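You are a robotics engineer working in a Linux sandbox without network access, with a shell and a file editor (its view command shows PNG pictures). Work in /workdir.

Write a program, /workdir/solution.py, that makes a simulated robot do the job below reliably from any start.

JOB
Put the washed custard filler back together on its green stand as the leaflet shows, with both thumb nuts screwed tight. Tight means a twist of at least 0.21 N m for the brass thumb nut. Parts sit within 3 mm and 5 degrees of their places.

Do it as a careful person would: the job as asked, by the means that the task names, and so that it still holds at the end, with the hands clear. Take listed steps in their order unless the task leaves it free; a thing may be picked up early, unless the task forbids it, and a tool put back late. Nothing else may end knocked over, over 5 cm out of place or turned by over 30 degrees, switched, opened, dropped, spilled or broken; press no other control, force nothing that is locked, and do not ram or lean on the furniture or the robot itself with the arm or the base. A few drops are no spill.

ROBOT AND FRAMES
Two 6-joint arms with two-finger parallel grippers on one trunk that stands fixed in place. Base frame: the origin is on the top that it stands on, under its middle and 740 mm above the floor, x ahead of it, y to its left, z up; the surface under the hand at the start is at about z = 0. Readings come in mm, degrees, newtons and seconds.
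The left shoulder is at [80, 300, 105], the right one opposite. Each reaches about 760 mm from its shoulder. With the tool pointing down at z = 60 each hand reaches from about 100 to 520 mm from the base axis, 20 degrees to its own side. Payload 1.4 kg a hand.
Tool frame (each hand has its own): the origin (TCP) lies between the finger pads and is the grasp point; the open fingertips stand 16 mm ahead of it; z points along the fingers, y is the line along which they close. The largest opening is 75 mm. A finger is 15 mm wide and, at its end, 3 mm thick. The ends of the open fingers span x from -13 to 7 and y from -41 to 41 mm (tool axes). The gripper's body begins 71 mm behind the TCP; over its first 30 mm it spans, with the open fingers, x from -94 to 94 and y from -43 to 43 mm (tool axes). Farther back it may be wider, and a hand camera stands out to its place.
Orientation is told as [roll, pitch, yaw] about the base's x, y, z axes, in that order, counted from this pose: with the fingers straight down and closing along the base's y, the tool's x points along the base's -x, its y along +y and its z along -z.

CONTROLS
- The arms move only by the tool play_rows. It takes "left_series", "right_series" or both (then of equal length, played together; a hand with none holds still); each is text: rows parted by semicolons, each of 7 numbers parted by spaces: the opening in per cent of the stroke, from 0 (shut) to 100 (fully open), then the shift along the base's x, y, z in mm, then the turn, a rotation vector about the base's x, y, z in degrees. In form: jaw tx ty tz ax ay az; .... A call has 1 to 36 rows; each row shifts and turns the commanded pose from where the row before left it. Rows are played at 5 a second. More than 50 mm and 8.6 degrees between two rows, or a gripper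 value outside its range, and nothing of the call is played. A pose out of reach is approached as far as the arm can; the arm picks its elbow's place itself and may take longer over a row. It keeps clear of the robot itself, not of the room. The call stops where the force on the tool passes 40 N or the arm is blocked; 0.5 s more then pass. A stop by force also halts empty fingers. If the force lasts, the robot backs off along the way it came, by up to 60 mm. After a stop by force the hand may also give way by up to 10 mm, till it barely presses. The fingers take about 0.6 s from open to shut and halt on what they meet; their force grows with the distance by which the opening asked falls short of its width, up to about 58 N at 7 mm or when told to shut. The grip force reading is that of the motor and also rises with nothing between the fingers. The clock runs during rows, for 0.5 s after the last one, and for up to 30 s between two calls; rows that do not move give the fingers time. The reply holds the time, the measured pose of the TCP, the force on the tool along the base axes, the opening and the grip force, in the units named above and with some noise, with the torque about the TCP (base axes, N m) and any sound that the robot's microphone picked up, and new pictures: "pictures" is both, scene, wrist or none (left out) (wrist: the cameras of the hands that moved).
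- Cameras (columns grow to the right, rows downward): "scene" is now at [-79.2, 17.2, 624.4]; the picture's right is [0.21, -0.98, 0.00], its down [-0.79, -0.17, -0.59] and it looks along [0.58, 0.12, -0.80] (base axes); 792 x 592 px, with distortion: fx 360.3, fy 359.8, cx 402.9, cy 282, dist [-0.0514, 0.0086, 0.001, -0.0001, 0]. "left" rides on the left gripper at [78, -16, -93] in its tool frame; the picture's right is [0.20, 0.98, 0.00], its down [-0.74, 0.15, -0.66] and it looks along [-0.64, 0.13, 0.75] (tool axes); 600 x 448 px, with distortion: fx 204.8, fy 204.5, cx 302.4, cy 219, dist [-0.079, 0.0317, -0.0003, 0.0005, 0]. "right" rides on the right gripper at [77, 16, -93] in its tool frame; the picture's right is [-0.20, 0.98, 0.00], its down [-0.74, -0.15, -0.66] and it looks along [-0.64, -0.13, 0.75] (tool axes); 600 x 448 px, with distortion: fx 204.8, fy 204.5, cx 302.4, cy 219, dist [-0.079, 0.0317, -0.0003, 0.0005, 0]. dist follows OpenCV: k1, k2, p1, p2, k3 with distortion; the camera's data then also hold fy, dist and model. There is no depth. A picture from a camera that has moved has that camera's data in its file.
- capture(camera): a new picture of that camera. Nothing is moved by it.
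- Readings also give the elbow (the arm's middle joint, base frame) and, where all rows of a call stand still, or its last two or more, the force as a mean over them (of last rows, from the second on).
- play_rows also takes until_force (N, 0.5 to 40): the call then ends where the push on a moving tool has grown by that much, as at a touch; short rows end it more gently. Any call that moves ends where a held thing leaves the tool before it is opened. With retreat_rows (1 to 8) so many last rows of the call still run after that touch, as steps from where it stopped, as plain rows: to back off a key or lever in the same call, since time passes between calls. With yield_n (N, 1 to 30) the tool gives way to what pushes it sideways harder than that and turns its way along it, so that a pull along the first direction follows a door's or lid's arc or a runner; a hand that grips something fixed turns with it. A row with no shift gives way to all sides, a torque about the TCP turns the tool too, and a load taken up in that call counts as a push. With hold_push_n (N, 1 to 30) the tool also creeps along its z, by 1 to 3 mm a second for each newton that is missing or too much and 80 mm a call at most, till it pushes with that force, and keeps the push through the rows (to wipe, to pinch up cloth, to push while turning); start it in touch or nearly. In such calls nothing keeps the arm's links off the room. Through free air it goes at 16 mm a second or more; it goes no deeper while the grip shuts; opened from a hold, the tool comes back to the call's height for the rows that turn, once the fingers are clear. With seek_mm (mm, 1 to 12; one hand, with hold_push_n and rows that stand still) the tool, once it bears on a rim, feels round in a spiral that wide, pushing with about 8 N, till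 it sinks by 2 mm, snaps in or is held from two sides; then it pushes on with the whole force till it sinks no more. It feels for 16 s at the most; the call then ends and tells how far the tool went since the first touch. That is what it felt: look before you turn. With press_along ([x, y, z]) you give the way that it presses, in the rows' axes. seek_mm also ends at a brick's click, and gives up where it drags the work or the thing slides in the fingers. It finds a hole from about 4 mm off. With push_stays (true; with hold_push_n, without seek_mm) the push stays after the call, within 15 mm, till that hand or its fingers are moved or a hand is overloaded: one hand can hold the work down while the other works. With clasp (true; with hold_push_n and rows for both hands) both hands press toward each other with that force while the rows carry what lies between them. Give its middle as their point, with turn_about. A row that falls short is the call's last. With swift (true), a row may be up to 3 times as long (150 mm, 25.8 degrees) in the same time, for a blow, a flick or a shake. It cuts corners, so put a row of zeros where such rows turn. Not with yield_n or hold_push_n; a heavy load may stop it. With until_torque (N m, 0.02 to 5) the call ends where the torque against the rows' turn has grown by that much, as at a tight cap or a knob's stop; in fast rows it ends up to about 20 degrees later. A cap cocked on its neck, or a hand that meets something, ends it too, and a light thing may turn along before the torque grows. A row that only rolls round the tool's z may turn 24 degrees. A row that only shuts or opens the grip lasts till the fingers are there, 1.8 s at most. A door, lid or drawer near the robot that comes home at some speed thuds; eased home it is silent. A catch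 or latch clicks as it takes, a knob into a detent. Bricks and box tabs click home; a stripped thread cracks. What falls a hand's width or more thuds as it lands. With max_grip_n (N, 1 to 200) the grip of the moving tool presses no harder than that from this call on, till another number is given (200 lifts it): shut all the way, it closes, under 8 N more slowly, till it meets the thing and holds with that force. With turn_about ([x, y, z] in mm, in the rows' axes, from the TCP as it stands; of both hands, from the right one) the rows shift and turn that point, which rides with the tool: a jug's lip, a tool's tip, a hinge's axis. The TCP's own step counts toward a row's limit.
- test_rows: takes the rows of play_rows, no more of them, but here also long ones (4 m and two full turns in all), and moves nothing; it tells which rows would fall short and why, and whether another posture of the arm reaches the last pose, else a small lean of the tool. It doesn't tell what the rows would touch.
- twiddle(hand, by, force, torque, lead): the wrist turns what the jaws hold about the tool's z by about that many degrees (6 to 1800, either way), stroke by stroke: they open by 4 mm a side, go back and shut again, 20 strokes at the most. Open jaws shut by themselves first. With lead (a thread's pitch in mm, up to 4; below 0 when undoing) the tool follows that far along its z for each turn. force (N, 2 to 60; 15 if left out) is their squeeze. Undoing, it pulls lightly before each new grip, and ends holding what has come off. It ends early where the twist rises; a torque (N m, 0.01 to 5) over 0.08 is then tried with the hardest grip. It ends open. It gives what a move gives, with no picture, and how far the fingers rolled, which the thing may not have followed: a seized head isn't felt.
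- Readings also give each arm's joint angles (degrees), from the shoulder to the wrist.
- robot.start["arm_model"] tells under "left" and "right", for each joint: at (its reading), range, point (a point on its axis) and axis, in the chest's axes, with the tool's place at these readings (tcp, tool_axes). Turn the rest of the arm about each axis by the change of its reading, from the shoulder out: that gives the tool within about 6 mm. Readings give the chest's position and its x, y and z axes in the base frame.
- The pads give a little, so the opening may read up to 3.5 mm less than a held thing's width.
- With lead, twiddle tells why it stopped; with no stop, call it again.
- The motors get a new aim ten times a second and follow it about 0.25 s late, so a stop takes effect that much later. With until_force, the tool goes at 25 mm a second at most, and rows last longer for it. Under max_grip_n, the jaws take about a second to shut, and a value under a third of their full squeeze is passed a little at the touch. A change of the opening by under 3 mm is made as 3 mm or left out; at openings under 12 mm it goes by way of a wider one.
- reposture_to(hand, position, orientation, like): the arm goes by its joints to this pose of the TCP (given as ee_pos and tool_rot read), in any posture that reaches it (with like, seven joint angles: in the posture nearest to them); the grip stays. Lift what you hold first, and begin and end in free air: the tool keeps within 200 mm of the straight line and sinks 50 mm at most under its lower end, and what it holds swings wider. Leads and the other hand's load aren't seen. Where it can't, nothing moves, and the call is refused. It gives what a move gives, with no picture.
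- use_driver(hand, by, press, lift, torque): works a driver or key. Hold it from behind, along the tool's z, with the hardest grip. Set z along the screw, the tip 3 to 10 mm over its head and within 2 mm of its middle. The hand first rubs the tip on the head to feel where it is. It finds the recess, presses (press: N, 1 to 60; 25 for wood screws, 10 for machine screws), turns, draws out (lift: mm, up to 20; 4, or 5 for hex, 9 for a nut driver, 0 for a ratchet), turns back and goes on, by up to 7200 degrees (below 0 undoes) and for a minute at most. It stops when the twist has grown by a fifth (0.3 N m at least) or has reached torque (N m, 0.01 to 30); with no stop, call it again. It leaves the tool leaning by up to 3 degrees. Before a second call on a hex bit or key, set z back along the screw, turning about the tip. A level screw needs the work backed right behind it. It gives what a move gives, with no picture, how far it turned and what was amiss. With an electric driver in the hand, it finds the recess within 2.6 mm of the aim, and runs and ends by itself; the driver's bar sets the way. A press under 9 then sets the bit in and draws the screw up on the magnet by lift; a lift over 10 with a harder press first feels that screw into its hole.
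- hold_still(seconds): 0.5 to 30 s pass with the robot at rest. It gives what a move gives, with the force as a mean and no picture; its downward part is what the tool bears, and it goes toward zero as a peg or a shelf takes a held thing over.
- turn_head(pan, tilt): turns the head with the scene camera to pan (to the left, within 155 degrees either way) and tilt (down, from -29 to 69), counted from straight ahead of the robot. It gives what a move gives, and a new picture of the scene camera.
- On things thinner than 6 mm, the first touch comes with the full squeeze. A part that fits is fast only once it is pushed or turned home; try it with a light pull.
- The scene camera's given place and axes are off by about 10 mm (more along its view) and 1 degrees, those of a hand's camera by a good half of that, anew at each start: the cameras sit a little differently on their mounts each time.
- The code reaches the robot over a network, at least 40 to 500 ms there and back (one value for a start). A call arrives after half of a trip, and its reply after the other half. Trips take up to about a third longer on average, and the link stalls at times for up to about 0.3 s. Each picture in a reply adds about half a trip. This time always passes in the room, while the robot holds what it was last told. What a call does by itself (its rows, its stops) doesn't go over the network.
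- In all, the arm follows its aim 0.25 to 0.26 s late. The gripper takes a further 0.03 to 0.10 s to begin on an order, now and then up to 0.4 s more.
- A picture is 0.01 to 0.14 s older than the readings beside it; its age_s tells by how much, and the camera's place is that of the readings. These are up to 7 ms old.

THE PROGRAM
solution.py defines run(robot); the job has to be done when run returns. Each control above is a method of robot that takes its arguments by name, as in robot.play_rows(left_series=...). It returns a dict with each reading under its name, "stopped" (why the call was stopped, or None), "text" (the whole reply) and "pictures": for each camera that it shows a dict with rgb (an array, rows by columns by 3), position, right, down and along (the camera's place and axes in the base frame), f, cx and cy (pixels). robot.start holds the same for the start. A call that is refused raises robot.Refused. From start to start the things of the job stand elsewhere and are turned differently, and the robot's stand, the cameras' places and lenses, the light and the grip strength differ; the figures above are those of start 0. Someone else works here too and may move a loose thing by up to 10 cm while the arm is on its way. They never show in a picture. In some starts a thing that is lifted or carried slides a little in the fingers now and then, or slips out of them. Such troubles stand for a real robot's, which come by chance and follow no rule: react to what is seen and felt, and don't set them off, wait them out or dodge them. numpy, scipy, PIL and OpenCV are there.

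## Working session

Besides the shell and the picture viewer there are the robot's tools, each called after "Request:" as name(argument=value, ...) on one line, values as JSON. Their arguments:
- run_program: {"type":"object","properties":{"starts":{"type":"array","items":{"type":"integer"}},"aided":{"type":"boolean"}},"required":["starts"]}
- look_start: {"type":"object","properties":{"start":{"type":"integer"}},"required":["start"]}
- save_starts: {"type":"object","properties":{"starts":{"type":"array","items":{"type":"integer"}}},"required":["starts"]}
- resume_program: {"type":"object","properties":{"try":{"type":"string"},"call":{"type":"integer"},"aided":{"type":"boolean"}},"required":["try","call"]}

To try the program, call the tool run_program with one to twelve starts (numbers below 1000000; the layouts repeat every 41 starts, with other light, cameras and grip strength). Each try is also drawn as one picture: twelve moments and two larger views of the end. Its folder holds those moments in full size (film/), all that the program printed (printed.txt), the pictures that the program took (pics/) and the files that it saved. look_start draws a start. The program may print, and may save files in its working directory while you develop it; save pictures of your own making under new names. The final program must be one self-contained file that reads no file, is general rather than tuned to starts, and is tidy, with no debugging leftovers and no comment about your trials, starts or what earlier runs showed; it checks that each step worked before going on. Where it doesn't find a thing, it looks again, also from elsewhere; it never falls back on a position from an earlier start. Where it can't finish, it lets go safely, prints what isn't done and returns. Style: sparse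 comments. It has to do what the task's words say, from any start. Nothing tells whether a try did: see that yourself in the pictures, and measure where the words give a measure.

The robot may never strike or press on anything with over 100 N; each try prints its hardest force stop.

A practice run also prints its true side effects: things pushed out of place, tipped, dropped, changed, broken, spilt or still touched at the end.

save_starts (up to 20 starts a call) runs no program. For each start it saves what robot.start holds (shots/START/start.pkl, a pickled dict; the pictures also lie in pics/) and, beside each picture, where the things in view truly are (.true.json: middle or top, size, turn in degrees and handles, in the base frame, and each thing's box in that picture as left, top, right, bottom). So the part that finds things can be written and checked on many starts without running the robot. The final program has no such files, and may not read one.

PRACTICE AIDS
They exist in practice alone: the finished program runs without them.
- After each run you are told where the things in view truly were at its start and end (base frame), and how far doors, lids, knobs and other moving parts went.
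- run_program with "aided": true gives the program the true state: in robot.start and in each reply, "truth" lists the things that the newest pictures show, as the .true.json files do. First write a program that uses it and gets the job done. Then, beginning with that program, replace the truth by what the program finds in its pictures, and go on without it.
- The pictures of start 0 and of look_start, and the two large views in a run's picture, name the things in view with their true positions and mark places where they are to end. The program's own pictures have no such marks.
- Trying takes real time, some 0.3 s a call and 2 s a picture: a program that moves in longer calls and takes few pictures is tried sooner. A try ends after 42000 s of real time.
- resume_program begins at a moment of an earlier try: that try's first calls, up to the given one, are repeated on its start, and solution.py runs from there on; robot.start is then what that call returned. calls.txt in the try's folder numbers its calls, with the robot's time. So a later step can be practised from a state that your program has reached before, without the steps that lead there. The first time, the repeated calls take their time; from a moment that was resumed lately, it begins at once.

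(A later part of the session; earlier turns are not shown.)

```bash
cd /workdir && cat src/p1*.py src/p2*.py
```

```text
"""Puts the custard filler together on its stand.

Parts are found by fitting their outlines to the pictures. The stand doubles as the gauge by
which the errors of arms and cameras are learned. Units are mm and degrees throughout.
"""
from collections import namedtuple
from functools import lru_cache
from itertools import chain, permutations, product

import cv2
import numpy as np
from scipy.spatial import ConvexHull
from scipy.spatial.transform import Rotation

RNG = np.random.default_rng(0)
UP = np.array([0., 0., 1.])


# ---------------------------------------------------------------- poses

def pose(p=(0, 0, 0), R=np.eye(3)):
    M = np.eye(4)
    M[:3, :3], M[:3, 3] = R, p
    return M


def inverse(M):
    return pose(-M[:3, :3].T @ M[:3, 3], M[:3, :3].T)


def apply(M, X):
    return np.asarray(X, float) @ M[:3, :3].T + M[:3, 3]


def about(axis, angle):
    c, s = np.cos(np.radians(angle)), np.sin(np.radians(angle))
    i, j = (axis + 1) % 3, (axis + 2) % 3
    R = np.eye(3)
    R[i, i], R[i, j], R[j, i], R[j, j] = c, -s, s, c
    return R


def turn(vector):
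    return Rotation.from_rotvec(vector, degrees=True).as_matrix()


def nudge(M, d):
    """M shifted by d[:3] and turned by d[3:] about its own origin, in the outer axes."""
    return pose(M[:3, 3] + d[:3], turn(d[3:]) @ M[:3, :3])


def offset(A, B):
    """The d for which nudge(B, d) is A."""
    spin = Rotation.from_matrix(A[:3, :3] @ B[:3, :3].T).as_rotvec(degrees=True)
    return np.r_[A[:3, 3] - B[:3, 3], spin]


def shifted(M, d):
    return pose(M[:3, 3] + d, M[:3, :3])


def heading(v):
    return np.degrees(np.arctan2(v[1], v[0]))


def lean(M):
    return np.degrees(np.arccos(np.clip(M[2, 2], -1, 1)))


def length(v):
    return np.linalg.norm(v, axis=-1)


def spread(*sigmas):
    return np.diag(np.square(np.array(sigmas, float)))


# ---------------------------------------------------------------- kinematics

SIDES = {'left': 1, 'right': -1}
FLIP = np.diag([-1., 1., -1.])
TCP = np.array([-44, 0, -166.3])
FOREARM = np.array([245., 0., 60.])
Q_MIN = np.array([-144., -84., 22., -84., 6., -114.7])
Q_MAX = np.array([169., 114., 171., 84.8, 174., 114.7])


def links(side, q):
    """Poses of upper arm, forearm, wrist and tool."""
    R = about(2, -side * q[0])
    upper = pose([60, 300 * side, 105] + 20 * R[:, 0], R @ about(1, q[1]))
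    fore = pose(apply(upper, 264 * UP), R @ about(1, q[1] + q[2] - 90))
    wrist = pose(apply(fore, FOREARM), R @ about(1, q[1] + q[2] + q[3] - 180))
    R = wrist[:3, :3] @ about(0, side * (q[4] - 90)) @ about(2, side * q[5])
    return upper, fore, wrist, pose(apply(wrist, -74 * UP) + R @ TCP, R @ FLIP)


def forward(side, q):
    return links(side, q)[3]


def joints(side, M):
    """Joint angles for tool poses (..., 4, 4); NaN beyond the arm's length."""
    R = M[..., :3, :3] @ FLIP
    w = M[..., :3, 3] - R @ TCP - [60, 300 * side, 105]
    swing = np.arctan2(w[..., 1], w[..., 0])
    c, s = np.cos(swing)[..., None], np.sin(swing)[..., None]
    outward, across = c * R[..., 0, :] + s * R[..., 1, :], c * R[..., 1, :] - s * R[..., 0, :]
    pitch = np.arctan2(outward[..., 2], R[..., 2, 2])
    x = np.hypot(w[..., 0], w[..., 1]) - 20 + 74 * np.sin(pitch)
    z = w[..., 2] + 74 * np.cos(pitch)
    fore = length(FOREARM)
    k = (x * x + z * z - 264 ** 2 - fore ** 2) / (2 * 264 * fore)
    bend = np.arccos(np.where(abs(k) < 1, k, np.nan))
    shoulder = np.arctan2(x, z) - np.arctan2(fore * np.sin(bend), 264 + fore * np.cos(bend))
    elbow = bend + np.arctan2(FOREARM[2], FOREARM[0])
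    return np.degrees(np.stack([
        -side * swing, shoulder, elbow, pitch + np.pi - shoulder - elbow,
        np.pi / 2 - side * np.arcsin(np.clip(across[..., 2], -1, 1)),
        side * np.arctan2(across[..., 0], across[..., 1])], -1))


# ---------------------------------------------------------------- shapes

def ring(r, z, y=0):
    a = np.linspace(0, 2 * np.pi, int(np.clip(2 * r, 10, 32)), endpoint=False)
    return np.c_[r * np.cos(a), y + r * np.sin(a), z + 0 * a, -np.sin(a), np.cos(a), 0 * a]


def line(a, b, step=7):
    a, d = np.array(a, float), np.subtract(b, a)
    n = int(np.clip(length(d) / step, 1, 40))
    return np.c_[a + np.outer((np.arange(n) + .5) / n, d), np.tile(d / length(d), (n, 1))]


def border(half_x, half_y, z, corner=3):
    x, y = half_x - corner, half_y - corner
    return [line([s * half_x, -y, z], [s * half_x, y, z]) for s in (-1, 1)] + \
           [line([-x, s * half_y, z], [x, s * half_y, z], 4) for s in (-1, 1)]


def box(xs, ys, zs):
    return np.array(list(product(xs, ys, zs)), float)


def turned(profile, y=0):
    return [(*a, *b, y) for a, b in zip(profile, profile[1:]) if b[1] > a[1]]


def skin(corners, step):
    """Points spread over the convex hull of the corners."""
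    points = []
    for a, b, c in corners[ConvexHull(corners).simplices]:
        n = int(length(np.array([a - b, b - c, c - a])).max() / step * 2) + 1
        i, j = np.triu_indices(n + 1)
        points.append(a + np.outer(i, b - a) / n + np.outer(n - j, c - a) / n)
    points = np.vstack(points)
    first = np.unique(np.round(points / step), axis=0, return_index=True)[1]
    return np.vstack([corners, points[first]])


class Shape:
    """Upright cones (r0, z0, r1, z1, y) and convex hulls, with the edges that a camera sees
    and the marks that it sees only on a face turned to it."""

    def __init__(self, cones=(), hulls=(), edges=(), colour=None, painted=None, marks=(), clear=False, step=8):
        self.cones = np.array(cones, float).reshape(-1, 5)
        self.planes = [np.unique(ConvexHull(h).equations.round(6), axis=0) for h in hulls]
        self.edges, self.marks = (np.vstack([np.zeros((0, 6)), *curves]) for curves in (edges, marks))
        self.colour, self.painted, self.clear = colour, painted or self, clear
        rims = [np.vstack([ring(r0, z0, y), ring(r1, z1, y)])[:, :3] for r0, z0, r1, z1, y in cones]
        self.pieces, self.step = [*rims, *hulls], step
        self.corners = np.vstack(self.pieces)
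        self.low, self.high = self.corners.min(0), self.corners.max(0)
        self.centre, self.radius = (self.low + self.high) / 2, length(self.high - self.low) / 2
        self.probes = RNG.uniform(self.low - 9, self.high + 9, (260, 3))

    @lru_cache(maxsize=None)
    def surface(self):
        return np.vstack([skin(piece, self.step) for piece in self.pieces])

    def gap(self, X):
        gaps = [(X @ p[:, :3].T + p[:, 3]).max(1) for p in self.planes]
        for r0, z0, r1, z1, y in self.cones:
            out = np.hypot(X[:, 0], X[:, 1] - y) - np.interp(X[:, 2], (z0, z1), (r0, r1))
            over = np.maximum(z0 - X[:, 2], X[:, 2] - z1)
            gaps.append(np.where((out > 0) & (over > 0), np.hypot(out, over), np.maximum(out, over)))
        return np.min(gaps, 0)

    def hides(self, X, eye, margin=-.15):
        D = eye - X + 1e-7
        hit = np.zeros(len(X), bool)
        for p in self.planes:
            rate = D @ p[:, :3].T
            t = (margin - X @ p[:, :3].T - p[:, 3]) / rate
            hit |= np.where(rate < 0, t, 0).max(1).clip(0) < np.where(rate > 0, t, 1).min(1).clip(None, 1)
        if len(self.cones):
            r0, z0, r1, z1, y = self.cones.T[:, :, None]
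            ends = (z0 - margin - X[:, 2]) / D[:, 2], (z1 + margin - X[:, 2]) / D[:, 2]
            near, far = np.minimum(*ends).clip(0), np.maximum(*ends).clip(None, 1)
            slope, x, y = (r1 - r0) / (z1 - z0), X[:, 0], X[:, 1] - y
            r, dr = r0 + margin + slope * (X[:, 2] - z0), slope * D[:, 2]
            a, b = D[:, 0] ** 2 + D[:, 1] ** 2 - dr ** 2, x * D[:, 0] + y * D[:, 1] - r * dr
            t = np.array([near, far, np.clip(-b / a.clip(1e-9), near, far)])
            hit |= ((near < far) & (((a * t + 2 * b) * t).min(0) + x * x + y * y < r * r)).any(0)
        return hit

    def outline(self, eye):
        """Points and directions of the edges and silhouettes that can be seen from eye."""
        rays = eye - self.marks[:, :3]
        curves = [self.edges, self.marks[abs(rays[:, 2]) > .35 * length(rays)]]
        for r0, z0, r1, z1, y in self.cones:
            e = eye - [0, y, 0]
            c = (r0 + (r1 - r0) * (e[2] - z0) / (z1 - z0)) / np.hypot(*e[:2])
            if abs(c) < .9 and z1 - z0 > 3:
                for a in np.arctan2(e[1], e[0]) + np.arccos(c) * np.array([-1, 1]):
                    d = np.array([np.cos(a), np.sin(a), 0])
                    curves.append(line(d * r0 + [0, y, z0], d * r1 + [0, y, z1], 3))
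        curves = np.vstack(curves)
        return curves if self.clear else curves[~self.hides(curves[:, :3], eye)]


def lathe(profile, rings=(), **more):
    return Shape(turned(profile), edges=[ring(*p) for p in rings], **more)


def strip(half_x, half_y, height, holes, colour, corner=3):
    edges = [edge for z in (0, height) for edge in border(half_x, half_y, z, corner) + [ring(r, z, y) for r, y in holes]]
    return Shape(hulls=[box((-half_x, half_x), (-half_y, half_y), (0, height))], edges=edges, colour=colour)


STATIONS, STUDS = (-76, 0, 76), (-122, 122)
SHELF, STUD_TOP = 80, 168
FOOT = box((-55, 55), (-140, 140), (0, 8))
STAND = Shape(
    [c for y in STUDS for c in turned([(9, 8), (9, 66), (4, 66), (4, 167), (3, STUD_TOP)], y)],
    [FOOT, box((-27, 27), (-136, 136), (66, SHELF))],
    border(55, 140, 0, 14) + border(55, 140, 8, 14) + border(27, 136, 66) + border(27, 136, SHELF)
    + [ring(11.5, SHELF, y) for y in STATIONS] + [ring(3, STUD_TOP, y) for y in STUDS],
    'green', Shape(hulls=[FOOT]))
STUD_HOLES = [(4.4, y) for y in STUDS]
PISTON_HEAD = [(14, 0), (16, 4), (16, 13), (6, 13), (6, 33.4), (21, 33.4), (21, 42.5)]
SHAPES = {
    'gasket': strip(26, 136, 4, [(11.9, y) for y in STATIONS] + STUD_HOLES, 'blue'),
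    'plate': strip(26, 136, 6, [(16.5, y) for y in STATIONS] + STUD_HOLES, 'steel'),
    'bar': strip(14, 100, 18, [(4.8, y) for y in STATIONS], 'walnut', 8),
    'nozzle': lathe([(6, 0), (11.5, 16), (11.5, 36), (16, 36), (16, 48), (14.3, 51)],
                    [(6, 0), (16, 36), (14.3, 51)], colour='white',
                    marks=[ring(14.3, 51), *[ring(5.9, 51)] * 3, *[ring(3.7, 0)] * 4]),
    'valve': lathe([(2, 0), (3.6, 3.3), (3.6, 21.7), (8.8, 21.7), (8.8, 32.6), (7, 34.8)],
                   [(2, 0), (8.8, 21.7), (8.8, 32.6), (7, 34.8)], colour='red'),
    'barrel': lathe([(21.5, 0), (21.5, 62)], [(21.5, 0), (21.5, 62), (17.8, 62)], colour='amber'),
    'nut': lathe([(8.8, 0), (8.8, 5), (14, 5), (14, 17)], [(8.8, 0), (14, 5), (14, 17), (4.2, 17), (4.2, 17)],
                 colour='brass'),
    'piston': lathe(PISTON_HEAD + [(8, 42.5), (8, 69.5), (4.2, 69.5), (4.2, 84), (2.2, 87)],
                    [(14, 0), (16, 13), (21, 33.4), (21, 42.5), (8, 42.5), (8, 69.5)],
                    colour='black', painted=lathe(PISTON_HEAD)),
    'rack': strip(55.5, 100, 46, [], 'beech'),
}

# Each row: which finger (0 is the body), then both ends of an edge of the right gripper.
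GRIPPER_EDGES = np.array([
    (-1, 8.3, -1.0, 9.7, 8.2, -4.3, -8.7), (-1, 7.7, -5.2, -12.4, 6.7, -23.5, -53.1),
    (-1, -7.7, 0.8, 10.5, -51.1, -2.1, -36.6), (-1, 3.7, -0.1, 15.1, -4.7, -0.1, 14.9),
    (1, 1.5, 0, 14.4, -12.6, 0.1, 4.6), (1, -17.4, 0.2, -1.7, -50.1, 2.5, -36.6),
    (1, 8.3, 2.5, 9.4, 7.9, 6.6, -12.6), (1, 6.9, 8.1, -15.5, 3.6, 27.3, -54.3),
    (1, 6.3, 25.2, -55.8, 6.4, 25.2, -62.3), (-1, 6.6, -22.5, -57, 7.3, -21.7, -70.4),
    (0, -10.2, 4.1, -66.7, -12.2, 27.8, -66.2), (0, -7.2, -41.4, -82.9, -7.2, -41.5, -86.9),
    (0, -8.1, 36, -81.4, -9.8, 36.4, -84.9)])
# Sections of a finger: z, its x range, its thickness.
FINGER = [(15.5, (-6, 6), 2.5), (9, (-10, 8.3), 3), (-11, (-26, 8.3), 7), (-55, (-68, 8), 27), (-72, (-90, 8), 27)]
PAD = np.array([0., 0., 9.])
MOUNTS = {1: pose([76.5, -16.4, -94.4], turn([-34.36, -27.94, 74.7])),
          -1: pose([77.9, 15.8, -94.0], turn([-29.5, -36.23, 96.82]))}


@lru_cache(maxsize=None)
def fingers(opening):
    sections = [[box(xs, (s * opening / 2, s * (opening / 2 + thick)), [z]) for z, xs, thick in FINGER]
                for s in (-1, 1)]
    return Shape(hulls=[np.vstack(part) for f in sections for part in (f[:3], f[2:])], step=7)


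@lru_cache(maxsize=None)
def palm(side):
    barrel = np.vstack([ring(30, -90)[::3, :3], ring(30, -190)[::3, :3]]) - [44, 0, 0]
    return Shape(hulls=[box((-94, 8), (-43, 43), (-90, -66)), barrel], step=10)


@lru_cache(maxsize=None)
def camera(side):
    body = apply(MOUNTS[side], box((-15, 15), (-15, 15), (-28, 2)))
    return Shape(hulls=[body, np.vstack([body[0::2] / 2 + body.mean(0) / 2, box([-16], (-8, 8), (-150, -100))])])


def gripper_edges(side, opening):
    shift = np.outer(GRIPPER_EDGES[:, 0], [0, opening / 2, 0])
    ends = [(GRIPPER_EDGES[:, k:k + 3] + shift) * [1, -side, 1] for k in (1, 4)]
    return Shape(hulls=[np.vstack(ends)], edges=[line(a, b, 2.5) for a, b in zip(*ends)], clear=True)


LINKS = [Shape(hulls=[box((-34, 34), (-36, 36), (-30, 230)), box((-42, 42), (-48, 48), (190, 305))], step=22),
         Shape(hulls=[box((-35, 75), (-45, 45), (-35, 98)), box((60, 275), (-32, 32), (28, 92))], step=22),
         Shape(hulls=[box((-36, 36), (-36, 36), (-105, 30))], step=16)]
PEDESTAL = Shape([(44, 0, 44, 50, 0), (52, 50, 52, 135, 0)], [box((-38, 38), (-102, 102), (0, 12))])
MAST = Shape([(46, 0, 46, 25, 0)], [np.vstack([box((-25, 25), (-25, 25), [0]), box((-130, -60), (-30, 30), [560])])])
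RAILS = Shape(hulls=[box((-125, 100), (y - 10, y + 10), (0, 16)) for y in (-38, 38)], colour='beech', edges=[
    line([-125, y, 16], [100, y, 16]) for y in (-48, -28, 28, 48)] + [
    line([x, y - 9, 16], [x, y + 9, 16], 3) for x in (-125, 100) for y in (-38, 38)])
LEAFLET = Shape(
    hulls=[np.vstack([box((0, 190), (-212, 212), [0]), box((152, 162), (-212, 212), [264])])], clear=True,
    edges=[line([x, -208, z], [x, 208, z]) for x, z in ((0, 0), (152, 264))]
    + [line([0, y, 0], [152, y, 264]) for y in (-212, 212)])
WALL = Shape(hulls=[box((-500, 500), (0, 60), (0, 700))])
DOT = Shape(hulls=[box((-1, 1), (-1, 1), (-1, 1))])
```

```bash
cd /workdir && cat src/p3*.py src/p4*.py
```

```text
# ---------------------------------------------------------------- vision

# log red/green, log blue/green and log brightness against the table: middle, then half width.
COLOURS = {
    'green': ((-.47, -.15, -1.15), (.26, .17, .8)), 'blue': ((-.6, .58, -.7), (.35, .33, .8)),
    'red': ((1.15, -.25, -1.5), (.6, .35, 1.)), 'walnut': ((.43, -.42, -1.1), (.15, .2, .6)),
    'beech': ((.26, -.39, -.55), (.11, .15, .55)), 'brass': ((.38, -.85, -1.15), (.28, .4, .85)),
    'amber': ((.2, -.48, -.45), (.15, .38, .55)), 'steel': ((.05, -.11, -.55), (.07, .075, .45)),
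    'black': ((0, 0, -2.3), (.25, .25, 1.05)),
}


def blur(image, sigma):
    return cv2.GaussianBlur(image, (0, 0), sigma)


def sample(image, u):
    u = u.astype(np.float32)
    return cv2.remap(image, u[..., 0], u[..., 1], cv2.INTER_LINEAR, borderMode=cv2.BORDER_REPLICATE)


class View:
    """A picture, the camera's pose, and the bodies (shape, pose) that may hide things in it."""

    def __init__(self, picture, M, bodies=()):
        self.pose, self.bodies = M, list(bodies)
        self.focal = np.array([picture['f'], picture['fy']])
        self.middle = np.array([picture['cx'], picture['cy']])
        self.lens = np.array(picture['dist'], float)
        self.image = blur(np.asarray(picture['rgb'])[..., :3].astype(np.float32), .6)
        self.maps, self.blurred = {}, False

    def project(self, X):
        c = apply(inverse(self.pose), X)
        p = c[..., :2] / c[..., 2:].clip(1e-3)
        x, y = p[..., 0], p[..., 1]
        r = np.minimum(x * x + y * y, 5)
        k1, k2, p1, p2, k3 = self.lens
        g = 1 + r * (k1 + r * (k2 + r * k3))
        bent = x * g + 2 * p1 * x * y + p2 * (r + 2 * x * x), y * g + p1 * (r + 2 * y * y) + 2 * p2 * x * y
        return np.stack(bent, -1) * self.focal + self.middle

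    def frames(self, X, border=5):
        u = self.project(X)
        return ((u > border) & (u < np.array(self.image.shape[1::-1]) - 1 - border)).all(-1)

    def shows(self, X):
        ok, eye = self.frames(X), self.pose[:3, 3]
        centres = np.reshape([apply(M, shape.centre) - eye for shape, M in self.bodies], (-1, 3))
        along = ((X - eye) @ centres.T / length(X - eye)[:, None]).clip(0)
        near = length(centres) ** 2 - along ** 2 < np.square([shape.radius + 1 for shape, _ in self.bodies])
        for (shape, M), passing in zip(self.bodies, near.T):
            passing = passing & ok
            if passing.any():
                local = inverse(M)
                ok[passing] = ~shape.hides(apply(local, X[passing]), apply(local, eye), .6)
        return ok

    def normals(self, X, D):
        u = self.project(X)
        t = self.project(X + .05 * D) - u
        return u, t[:, ::-1] * [1, -1] / (length(t)[:, None] + 1e-9)

    def cached(self, key, make):
        if key not in self.maps:
            self.maps[key] = make()
        return self.maps[key]

    def tones(self):
        L = np.log(self.image + 6)
        some = L[::4, ::4].reshape(-1, 3)
        bright = some[(np.ptp(some, axis=1) < .25) & (some[:, 1] >= np.percentile(some[:, 1], 60))]
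        L -= np.median(bright if len(bright) > 50 else some, 0)
        return np.dstack([L[..., 0] - L[..., 1], L[..., 2] - L[..., 1], L[..., 1]])

    def likeness(self, colour):
        tones = self.cached('tones', self.tones)
        if colour == 'pale':
            return np.float32((length(blur(tones, 1)[..., :2]) < .13) & (tones[..., 2] > -1.1))
        if colour == 'white':
            pale, size = self.likeness('pale'), (41, 41) if self.blurred else (151, 151)
            around = cv2.blur(pale * tones[..., 2], size) / (cv2.blur(pale, size) + 1e-3)
            return np.float32(pale * ((tones[..., 2] - around) / .15).clip(0, 1))
        middle, width = np.float32(COLOURS[colour])
        return 1 / (1 + np.square((tones - middle) / width).sum(2) ** 3)

    def relief(self):
        """Sharp shading within white areas, which the table's soft veins lack."""
        L = blur(self.cached('tones', self.tones)[..., 2], .8)
        steep = (cv2.Sobel(L, -1, 1, 0) ** 2 + cv2.Sobel(L, -1, 0, 1) ** 2) / .2 ** 2
        return blur(np.float32(cv2.erode(self.likeness('pale'), np.ones((5, 5))) * steep / (steep + 1)), 1.5)

    def tint(self, colour, sigma):
        return self.cached((colour, sigma), lambda: blur(self.cached(colour, lambda: self.likeness(colour)), sigma))

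    def directions(self):
        """Edge direction as a doubled angle, of length near 1 on a clear edge."""
        L = np.log(self.image + 25)
        gx, gy = cv2.Sobel(L, -1, 1, 0) / 8, cv2.Sobel(L, -1, 0, 1) / 8
        xx, yy, xy = (gx * gx).sum(2), (gy * gy).sum(2), (gx * gy).sum(2)
        return np.dstack([xx - yy, 2 * xy]) / (xx + yy + .02 ** 2)[..., None]

    def grain(self, sigma):
        return self.cached(sigma, lambda: blur(self.cached('directions', self.directions), sigma))

    def nearest_edges(self, u, n, reach):
        """Signed distance along n to the edge nearest each pixel u, and a weight for it."""
        t = np.arange(-reach - 1, reach + 1.01, .5)
        across = u[:, None] + t[:, None] * n[:, None]
        along = (n[:, ::-1] * [1, -1])[:, None]
        profile = sum(sample(self.image, across + k * along) for k in (-1, 0, 1)) / 3
        slope = length(profile[:, 2:] - profile[:, :-2])
        a, b, c = slope[:, :-2], slope[:, 1:-1], slope[:, 2:]
        at = t[2:-2] + .25 * (a - c) / np.minimum(a - 2 * b + c, -1e-6)
        weight = ((b >= a) & (b > c)) * b * b / (b * b + 60)
        best = np.arange(len(u)), (weight * np.exp(-(t[2:-2] / reach) ** 2)).argmax(1)
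        return np.where(weight[best] > 0, at[best], 0), weight[best]


def visible_edges(view, shape, M):
    curves = shape.outline(apply(inverse(M), view.pose[:3, 3]))
    X, D = apply(M, curves[:, :3]), curves[:, 3:] @ M[:3, :3].T
    seen = view.shows(X)
    return X[seen], D[seen], seen.mean() if len(seen) else 0.


def colour_probes(view, shape, M):
    """Points that should show the shape's colour, and points around them that should not."""
    eye, P = apply(inverse(M), view.pose[:3, 3]), shape.painted.probes
    inside = shape.painted.hides(2 * P - eye, eye)
    usable = view.shows(apply(M, P))
    if shape.painted is not shape:
        usable &= ~shape.hides(P + 25 * (eye - P) / length(eye - P)[:, None], eye)
    return apply(M, P[usable & inside]), apply(M, P[usable & ~inside])


def rate(view, shape, M, nudges=np.zeros((1, 6)), sigma=.5):
    """For each nudge of M: how well the edges match, how well the colour does, and the share in sight."""
    turns = turn(nudges[:, 3:]).transpose(0, 2, 1)

    def pixels(X):
        return view.project((X - M[:3, 3]) @ turns + M[:3, 3] + nudges[:, None, :3])

    X, D, share = visible_edges(view, shape, M)
    edge, colour = np.zeros((2, len(nudges)))
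    if len(X) < 6:
        return edge, colour, 0.
    skip = len(X) // 160 + 1 if len(nudges) > 1 else 1
    X, n = X[::skip], view.normals(X[::skip], D[::skip])[1]
    doubled = np.c_[n[:, 0] ** 2 - n[:, 1] ** 2, 2 * n[:, 0] * n[:, 1]]
    edge = (sample(view.grain(sigma), pixels(X)) * doubled).sum(2).mean(1)
    if shape.colour:
        for points, sign in zip(colour_probes(view, shape, M), (1, -.6)):
            if len(points):
                colour += sign * sample(view.tint(shape.colour, sigma), pixels(points)).mean(1)
    return edge, colour, share


def search(views, shape, M, cov, count=400, rounds=4):
    """The best matching pose near M, by narrowing rounds of random tries."""
    start, loose = M, np.linalg.inv(cov)
    scale = max(view.focal[0] / length(view.pose[:3, 3] - M[:3, 3]) for view in views)
    for _ in range(rounds):
        blurred = scale * (np.sqrt(np.trace(cov[:3, :3])) + np.radians(np.sqrt(cov[5, 5])) * shape.radius / 2) / 5
        sigma = min((.5, 1, 2, 4), key=lambda s: abs(np.log(s / blurred)))
        nudges = RNG.multivariate_normal(np.zeros(6), cov, count)
        nudges[0] = 0
        away = nudges + offset(M, start)
        score = -.002 * (away @ loose * away).sum(1)
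        rated = [rate(view, shape, M, nudges, sigma) for view in views]
        total = sum(share for _, _, share in rated) + 1e-6
        score += sum((edge + .6 * colour) * share for edge, colour, share in rated) / total
        best = nudges[np.argsort(-score)[:max(6, count // 40)]]
        M, cov = nudge(M, (best[0] + best.mean(0)) / 2), np.cov(best.T) + cov / 12
    return M


def fit(views, shape, M, prior, cov, reaches=(4, 3, 2, 2)):
    """Refines M on the edges, given a prior pose; also returns what the pictures alone tell of it."""
    loose, known = np.linalg.inv(cov), np.zeros((6, 6))
    for reach in reaches:
        rows = [np.zeros((0, 8))]
        for view in views:
            X, D, _ = visible_edges(view, shape, M)
            if len(X):
                u, n = view.normals(X, D)
                slope = np.stack([((view.project(X + .01 * e) - u) * n).sum(1) for e in np.eye(3)], 1) / .01
                rows.append(np.c_[slope, np.radians(np.cross(X - M[:3, 3], slope)),
                                  np.transpose(view.nearest_edges(u, n, reach))])
        rows = np.vstack(rows)
        J, miss, weight = rows[:, :6], rows[:, 6], rows[:, 7]
        d = np.zeros(6)
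        for width in reach * np.array([1, .5, .3, .25, .25]):
            w = weight / (1 + ((miss - J @ d) / width) ** 2) / .8 ** 2
            known = J.T @ (J * w[:, None])
            d = np.linalg.solve(known + loose, J.T @ (w * miss) + loose @ offset(prior, M))
        M = nudge(M, d)
    return M, known


def quality(views, shape, M):
    """Edge match, colour match, and the greatest share in sight."""
    rated = np.array([[*np.ravel(r[:2]), r[2]] for r in (rate(view, shape, M) for view in views)])
    weight = rated[:, 2] ** 2 + 1e-9
    return (*(weight @ rated[:, :2] / weight.sum()), rated[:, 2].max())


def merit(view, shape, M):
    edge, colour, share = quality([view], shape, M)
    return (edge + .6 * colour) * min(1, share / .3)


def locate(views, shape, M, cov, **effort):
    return fit(views, shape, search(views, shape, M, cov, **effort), M, cov)[0]


def patches(view, colour, height, size, count):
    """Places (x, y, yaw) where an oblong of this colour and size may lie at this height."""
    long = size[1] > 60
    cell = 4 if long else 3
    x, y = np.mgrid[-60:760:cell, -700:860:cell].astype(float)
    grid = np.dstack([x, y, 0 * x + height])
    u, distance = view.project(grid), length(grid - view.pose[:3, 3])
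    seen = view.frames(grid) & (distance < (3.6 if long or view.blurred else 2.1) * view.focal[0])
    top = np.float32(sample(view.tint('pale' if colour == 'white' else colour, 1), u) * seen)
    yaws, heat = np.arange(0, 180, 6) if long else np.zeros(1), []
    if colour == 'white':
        bright = blur(sample(view.cached('tones', view.tones)[..., 2], u).clip(-1, .3), 3)
        heat = [10 * blur(sample(view.relief(), u), 3) * blur(top, 3) ** 3 * np.exp(2 * bright)
                * np.sqrt(view.focal[0] / distance)]
    else:
        n = int(np.hypot(*size) / 2 / cell) + 5
        square = np.dstack([*np.mgrid[-n:n + 1, -n:n + 1] * cell, np.zeros((2 * n + 1,) * 2)])
        for yaw in yaws:
            out = (abs(square @ about(2, yaw))[..., :2] - np.divide(size, 2)).max(2)
            core, rim = out <= 0, (out > 3) & (out < 15)
            heat.append(cv2.filter2D(top, -1, np.float32(core / core.sum() - .8 * rim / rim.sum())))
    best, heat = np.argmax(heat, 0), np.float32(np.max(heat, 0))
    peaks = (heat >= cv2.dilate(heat, np.ones((11, 11)))) & (heat > .1)
    if not long:
        peaks[peaks] = view.shows(grid[peaks])
    order = np.argsort(-heat[peaks])[:count]
    return np.c_[x[peaks], y[peaks], yaws[best[peaks]]][order]


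# ---------------------------------------------------------------- calibration

class Calibration:
    """Kalman filter over each arm's joint offsets, their drift, backlash, camera mount and base, over the
    scene camera's mount, and over the stand's pose."""

    SCENE, STAND = slice(60, 66), slice(66, 72)
    DRIFT = np.array([.04, .12, .12, .12, .06, .06])

    def __init__(self):
        arm = [1.2, 1.2, 1.2, 3, 3, 3, *self.DRIFT, .06, .03, .03, .03, .04, .04,
               5, 3.5, 5.5, .5, .5, .5, 8, 8, 5, .8, .8, .1]
        self.P = spread(*arm, *arm, 10, 10, 15, 1.2, 1.2, 1.2, 40, 40, .1, .03, .03, 8)
        self.x = np.zeros(72)
        for side in SIDES.values():
            self.x[self.block(side, 2)] = .2, .06, .06, .06, .1, .1
        self.origin = pose()

    @staticmethod
    def block(side, k):
        start = 15 * (1 - side) + 6 * k
        return slice(start, start + 6)

    def error(self, side, pull, x=None):
        fixed, drift, backlash = ((self.x if x is None else x)[self.block(side, k)] for k in range(3))
        return fixed + drift - backlash * pull

    def mount(self, side, x=None):
        return nudge(MOUNTS[side], (self.x if x is None else x)[self.block(side, 3)])

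    def base(self, side, x=None):
        foot = pose([60, 300 * side, 0])
        return nudge(foot, (self.x if x is None else x)[self.block(side, 4)]) @ inverse(foot)

    def stand(self, x=None):
        return nudge(self.origin, (self.x if x is None else x)[self.STAND])

    def moved(self, side, degrees):
        keep, block = np.exp(-degrees / 60), self.block(side, 1)
        self.x[block] *= keep
        self.P[block] *= keep
        self.P[:, block] *= keep
        self.P[block, block] += spread(*self.DRIFT) * (1 - keep ** 2)

    def loosen(self, shift, spin):
        self.P[self.STAND, self.STAND] += spread(shift, shift, 0, 0, 0, spin)

    def linearise(self, model, x):
        M = model(x)
        return M, np.transpose([offset(model(x + .01 * e), M) / .01 for e in np.eye(len(x))])

    def measure(self, view, shape, eye, thing, least=.45):
        """Fits the shape, whose pose is thing(x), in a view from eye(x), and learns from it."""
        view.pose = eye(self.x)

        def model(x):
            return view.pose @ inverse(eye(x)) @ thing(x)

        expected, H = self.linearise(model, self.x)
        floor = spread(.1, .1, .1, .04, .04, .04)
        cov = H @ self.P @ H.T + floor
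        wide = np.trace(cov[:3, :3]) > 3 ** 2
        for effort in (1, 3) if wide else (0, 1):
            M = search([view], shape, expected, cov * (1.5 if wide else 9), 900 * effort, 6) if effort else expected
            M, known = fit([view], shape, M, expected, 9 * cov, (4, 3, 2, 2) if effort else (3, 2, 2))
            edge, _, share = quality([view], shape, M)
            miss = offset(M, expected)
            if edge > least and share > .12 and miss @ np.linalg.solve(9 * cov, miss) < 12:
                break
        else:
            return False
        noise = np.linalg.inv(known + np.linalg.inv(9 * cov)) + floor
        x = self.x
        for _ in range(3 if wide else 1):
            predicted, H = self.linearise(model, x) if x is not self.x else (expected, H)
            gain = self.P @ H.T @ np.linalg.inv(H @ self.P @ H.T + noise)
            x = self.x + gain @ (offset(M, predicted) + H @ (x - self.x))
        self.x, self.P = x, self.P - gain @ H @ self.P
        self.P = (self.P + self.P.T) / 2
        view.pose = eye(self.x)
        return True


# ---------------------------------------------------------------- arms

WEIGHTS = {'plate': 1.5, 'gasket': .5, 'bar': .6}


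class Trouble(Exception):
    pass


class Arm:
    """Moves in joint space and feeds forward the sag and friction of each joint."""

    SLACK = np.array([.35, 1.05, 1.25, .9, .65, .85])
    STIFFNESS = np.array([1.4, 1.4, 1.4, .17, .17, .087])
    # Degrees without load, and per N m of the arm's own weight.
    SAG = np.array([[0, .06, 0, .13, 0, 0], [0, .04, 0, .59, .38, 0]])
    FRICTION = np.array([[.35, .42, .27, .58, .73, .74], [0, .09, .09, 0, .49, 0]])
    CENTRES = (0, 0, 130), (120, 0, 55), (0, 0, -30), (-44, 0, -110)

    def __init__(self, robot, name, calibration):
        self.robot, self.name, self.side, self.calibration = robot, name, SIDES[name], calibration
        self.jaw, self.held, self.grip, self.taken = 75., None, None, None
        self.read(robot.start)
        self.anchor()

    def anchor(self):
        self.aim, self.sent, self.unsure = self.q.copy(), forward(self.side, self.q), 1.5

    def read(self, reply):
        self.reply = reply
        R = Rotation.from_euler('xyz', reply[self.name + '_tool_rot'], degrees=True).as_matrix()
        self.q = joints(self.side, pose(reply[self.name + '_ee_pos'], R @ FLIP))
        self.opening = reply[self.name + '_opening']
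        self.force = np.array(reply[self.name + '_ft_force'])
        self.moment = np.array(reply[self.name + '_moment'])

    def pull(self):
        return (self.aim - self.q) / self.SLACK

    def angles(self):
        return self.q + self.calibration.error(self.side, self.pull())

    def tool(self):
        return self.reach(self.angles())

    def reach(self, q):
        return self.calibration.base(self.side) @ forward(self.side, q)

    def solve(self, M):
        return joints(self.side, inverse(self.calibration.base(self.side)) @ M)

    def limits(self):
        shift = self.calibration.error(self.side, 0)
        return Q_MIN + shift, Q_MAX + shift

    def room(self, q):
        low, high = self.limits()
        return np.nan_to_num(np.minimum(q - low, high - q).min(-1), nan=-90)

    def within(self, q):
        low, high = self.limits()
        return q.clip(low + 2, high - 2)

    def outward(self, X):
        d = (X - [60, 300 * self.side, 0]) * [1, 1, 0]
        return d / length(d)[..., None]

    def leaned(self, tools, angles, pivot, sideways):
        """Tool poses leaned outward about a point of the tool; if sideways, only along the line of the grip."""
        R = tools[:, :3, :3]
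        point = tools[:, :3, 3] + R @ pivot
        way = self.outward(point)
        if sideways:
            way = R[:, :, 1] * np.sign((R[:, :, 1] * way).sum(1))[:, None]
        tools = tools.copy()
        tools[:, :3, :3] = turn(np.cross(way, UP) * np.reshape(angles, (-1, 1))) @ R
        tools[:, :3, 3] = point - tools[:, :3, :3] @ pivot
        return tools

    def eased(self, M, most, pivot=PAD, sideways=False):
        """M, leaned as little as it takes to be in reach."""
        angles = np.arange(0, most + .1, .5)
        tools = self.leaned(np.tile(M, (len(angles), 1, 1)), angles, pivot, sideways)
        return tools[self.room(self.solve(tools)).clip(None, 2).argmax()]

    def span(self):
        return self.opening if self.held else self.jaw

    def hand(self, M, opening):
        return [(fingers(round(opening)), M), (palm(self.side), M), (camera(self.side), M)]

    def bodies(self, q=None, opening=None):
        *frames, M = self.calibration.base(self.side) @ links(self.side, self.angles() if q is None else q)
        return self.hand(M, self.opening if opening is None else opening) + list(zip(LINKS, frames))

    def play(self, aims=(), still=0, jaws=None, picture=False, **options):
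        """Sends joint aims as rows, whose shifts count in tenths of a millimetre; tells whether they all ran."""
        rows, start, ran = [], self.q, True
        aims = np.clip([*aims, *[aims[-1] if len(aims) else self.aim] * still], Q_MIN, Q_MAX)
        for before, aim, jaw in zip([self.aim, *aims], aims, [self.jaw] * len(aims) if jaws is None else jaws):
            d = offset(forward(self.side, aim), forward(self.side, before))
            rows += [(jaw, q) for q in np.linspace(before, aim, int(max(length(d[:3]) / 44, length(d[3:]) / 7.8)) + 2)[1:]]
        while rows and ran:
            series, sent = [], self.sent
            for jaw, aim in rows[:36]:
                d = offset(forward(self.side, aim), sent)
                d = np.r_[d[:3].round(1), d[3:].round(2)]
                series.append(' '.join(f'{v:.2f}' for v in (jaw / .75, *d)))
                sent = nudge(sent, d)
            rows = rows[36:]
            self.read(self.robot.play_rows(**{self.name + '_series': ';'.join(series)}, **options,
                                           pictures='wrist' if picture and not rows else 'none'))
            self.jaw, self.aim, self.sent = jaw, aim, sent
            ran = not self.reply['stopped'] and not any('out of reach' in key for key in self.reply)
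        if not ran:
            self.anchor()
        self.calibration.moved(self.side, abs(self.q - start).max())
        return ran

    def lag(self, q):
        """Sag and friction of each joint in a posture."""
        heights = [sum(apply(M, X)[2] for M, X in zip(links(self.side, q + .01 * e), self.CENTRES)) for e in np.eye(7, 6)]
        torque = .981 * np.degrees(np.subtract(heights[:6], heights[6]))
        return self.SAG[0] + self.SAG[1] * torque, self.FRICTION[0] + self.FRICTION[1] * abs(torque)

    def aims(self, path, push=0.):
        """Aims that make the joints follow a path of true angles."""
        path = np.asarray(path)
        steps = np.diff(np.vstack([self.angles(), path]), axis=0)
        ways = np.sign(steps) * (abs(steps) > .012)
        for k in range(1, len(ways)):
            ways[k] = np.where(ways[k], ways[k], ways[k - 1])
        sag, friction = np.swapaxes([self.lag(q) for q in path], 0, 1)
        lead = sag + friction * ways + [self.bend(*row) for row in zip(path, np.broadcast_to(push, len(path)))]
        return path - self.calibration.error(self.side, lead / self.SLACK) + lead

    def bend(self, q, push=0.):
        """How far the aims must lead to carry the load and push down with so many newtons."""
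        point, lift = PAD, -push
        if self.held:
            point, lift = apply(self.grip, self.held.shape.centre), lift + WEIGHTS.get(self.held.kind, 0)
        if not lift:
            return np.zeros(6)
        heights = [apply(forward(self.side, q + .01 * e), point)[2] for e in np.eye(7, 6)]
        return np.degrees(np.subtract(heights[:6], heights[6])) * lift / 10 / self.STIFFNESS

    def follow(self, path, still=1, **options):
        """Follows a path through free air; tells whether the arm got to its end. What it misses by
        corrects the pose that the robot is believed to aim at."""
        if not self.play(self.aims(path), still, **options):
            return False
        miss = offset(forward(self.side, self.angles()), forward(self.side, np.clip(path[-1], *self.limits())))
        if length(miss[:3]) > 10 + 6 * self.unsure:
            return False
        gain = self.unsure / (self.unsure + .8)
        sent = nudge(self.sent, gain * miss)
        if self.room(path[-1]) > 1.5 and np.isfinite(joints(self.side, sent)).all():
            self.sent, self.aim, self.unsure = sent, joints(self.side, sent), (1 - gain) * self.unsure + .003
        return True

    def straight(self, A, B, step):
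        d = offset(B, A)
        n = int(max(length(d[:3]), 3 * length(d[3:])) / step) + 1
        path = self.solve(np.array([nudge(A, d * k) for k in np.linspace(0, 1, n + 1)[1:]]))
        if self.room(path).min() < -3:
            raise Trouble('a straight move is out of reach')
        return path

    def swing(self, stops):
        """A path through joint-space stops that starts and ends gently."""
        stops = np.array(stops)
        cost = [max(*abs(b - a) / 6, length(offset(forward(self.side, b), forward(self.side, a))[:3]) / 32, 1e-3)
                for a, b in zip(stops, stops[1:])]
        along = np.r_[0, np.cumsum(cost)]
        t = np.linspace(0, 1, int(1.3 * along[-1]) + 4)[1:]
        t = (.35 * t + .65 * t * t * (3 - 2 * t)) * along[-1]
        return np.transpose([np.interp(t, along, column) for column in stops.T])

    def run_up(self, M):
        """Joint angles from which every joint comes onto M the way that it goes on downwards."""
        goal = self.solve(M)
        down = self.solve(shifted(M, -5 * UP)) - goal
        return goal - np.where(abs(down) > .05, np.sign(down), 1) * np.maximum(abs(down), .7), goal

    def approach(self, M):
        start, goal = self.run_up(M)
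        if not self.room(goal) > -3:
            raise Trouble('a place is out of reach')
        back = np.linspace(self.angles(), start, int(abs(start - self.angles()).max() / 1.5) + 3)[1:]
        return [*back, *np.linspace(start, goal, 6)]

    def settle(self, M, tolerance, tries=3, picture=False):
        """Brings the pads to M, coming from above, till they are near enough."""
        for _ in range(tries):
            if not self.follow(self.approach(M), picture=picture):
                raise Trouble(f'the {self.name} hand has met something')
            miss = apply(self.tool(), PAD) - apply(M, PAD)
            if length(miss[:2]) < tolerance and abs(miss[2]) < 1 + tolerance:
                break

    def set_jaw(self, opening, force=200, picture=False):
        self.jaw = opening
        self.play(still=3, max_grip_n=force, picture=picture)

    def picture(self):
        if self.name not in self.reply.get('pictures', {}):
            self.play(still=1, picture=True)
        return self.reply['pictures'][self.name]

    def eye(self):
        """The camera's present pose as a function of the calibration."""
        q, pull, known = self.q, self.pull(), self.calibration
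        side = self.side
        return lambda x: known.base(side, x) @ forward(side, q + known.error(side, pull, x)) @ known.mount(side, x)

    def relax(self):
        """Takes back the part of the aim that presses on something."""
        sag, friction = self.lag(self.q)
        rest = self.q + sag + self.bend(self.q)
        rest += np.clip(self.aim - rest, -friction / 2, friction / 2)
        self.play(np.linspace(self.aim, rest, int(abs(rest - self.aim).max() / 2) + 2)[1:])

    def shift(self, M, step=1.5, still=1, **options):
        """Moves straight to M where something may be touched on the way."""
        return self.play(self.aims(self.straight(self.tool(), M, step)), still, **options)
```

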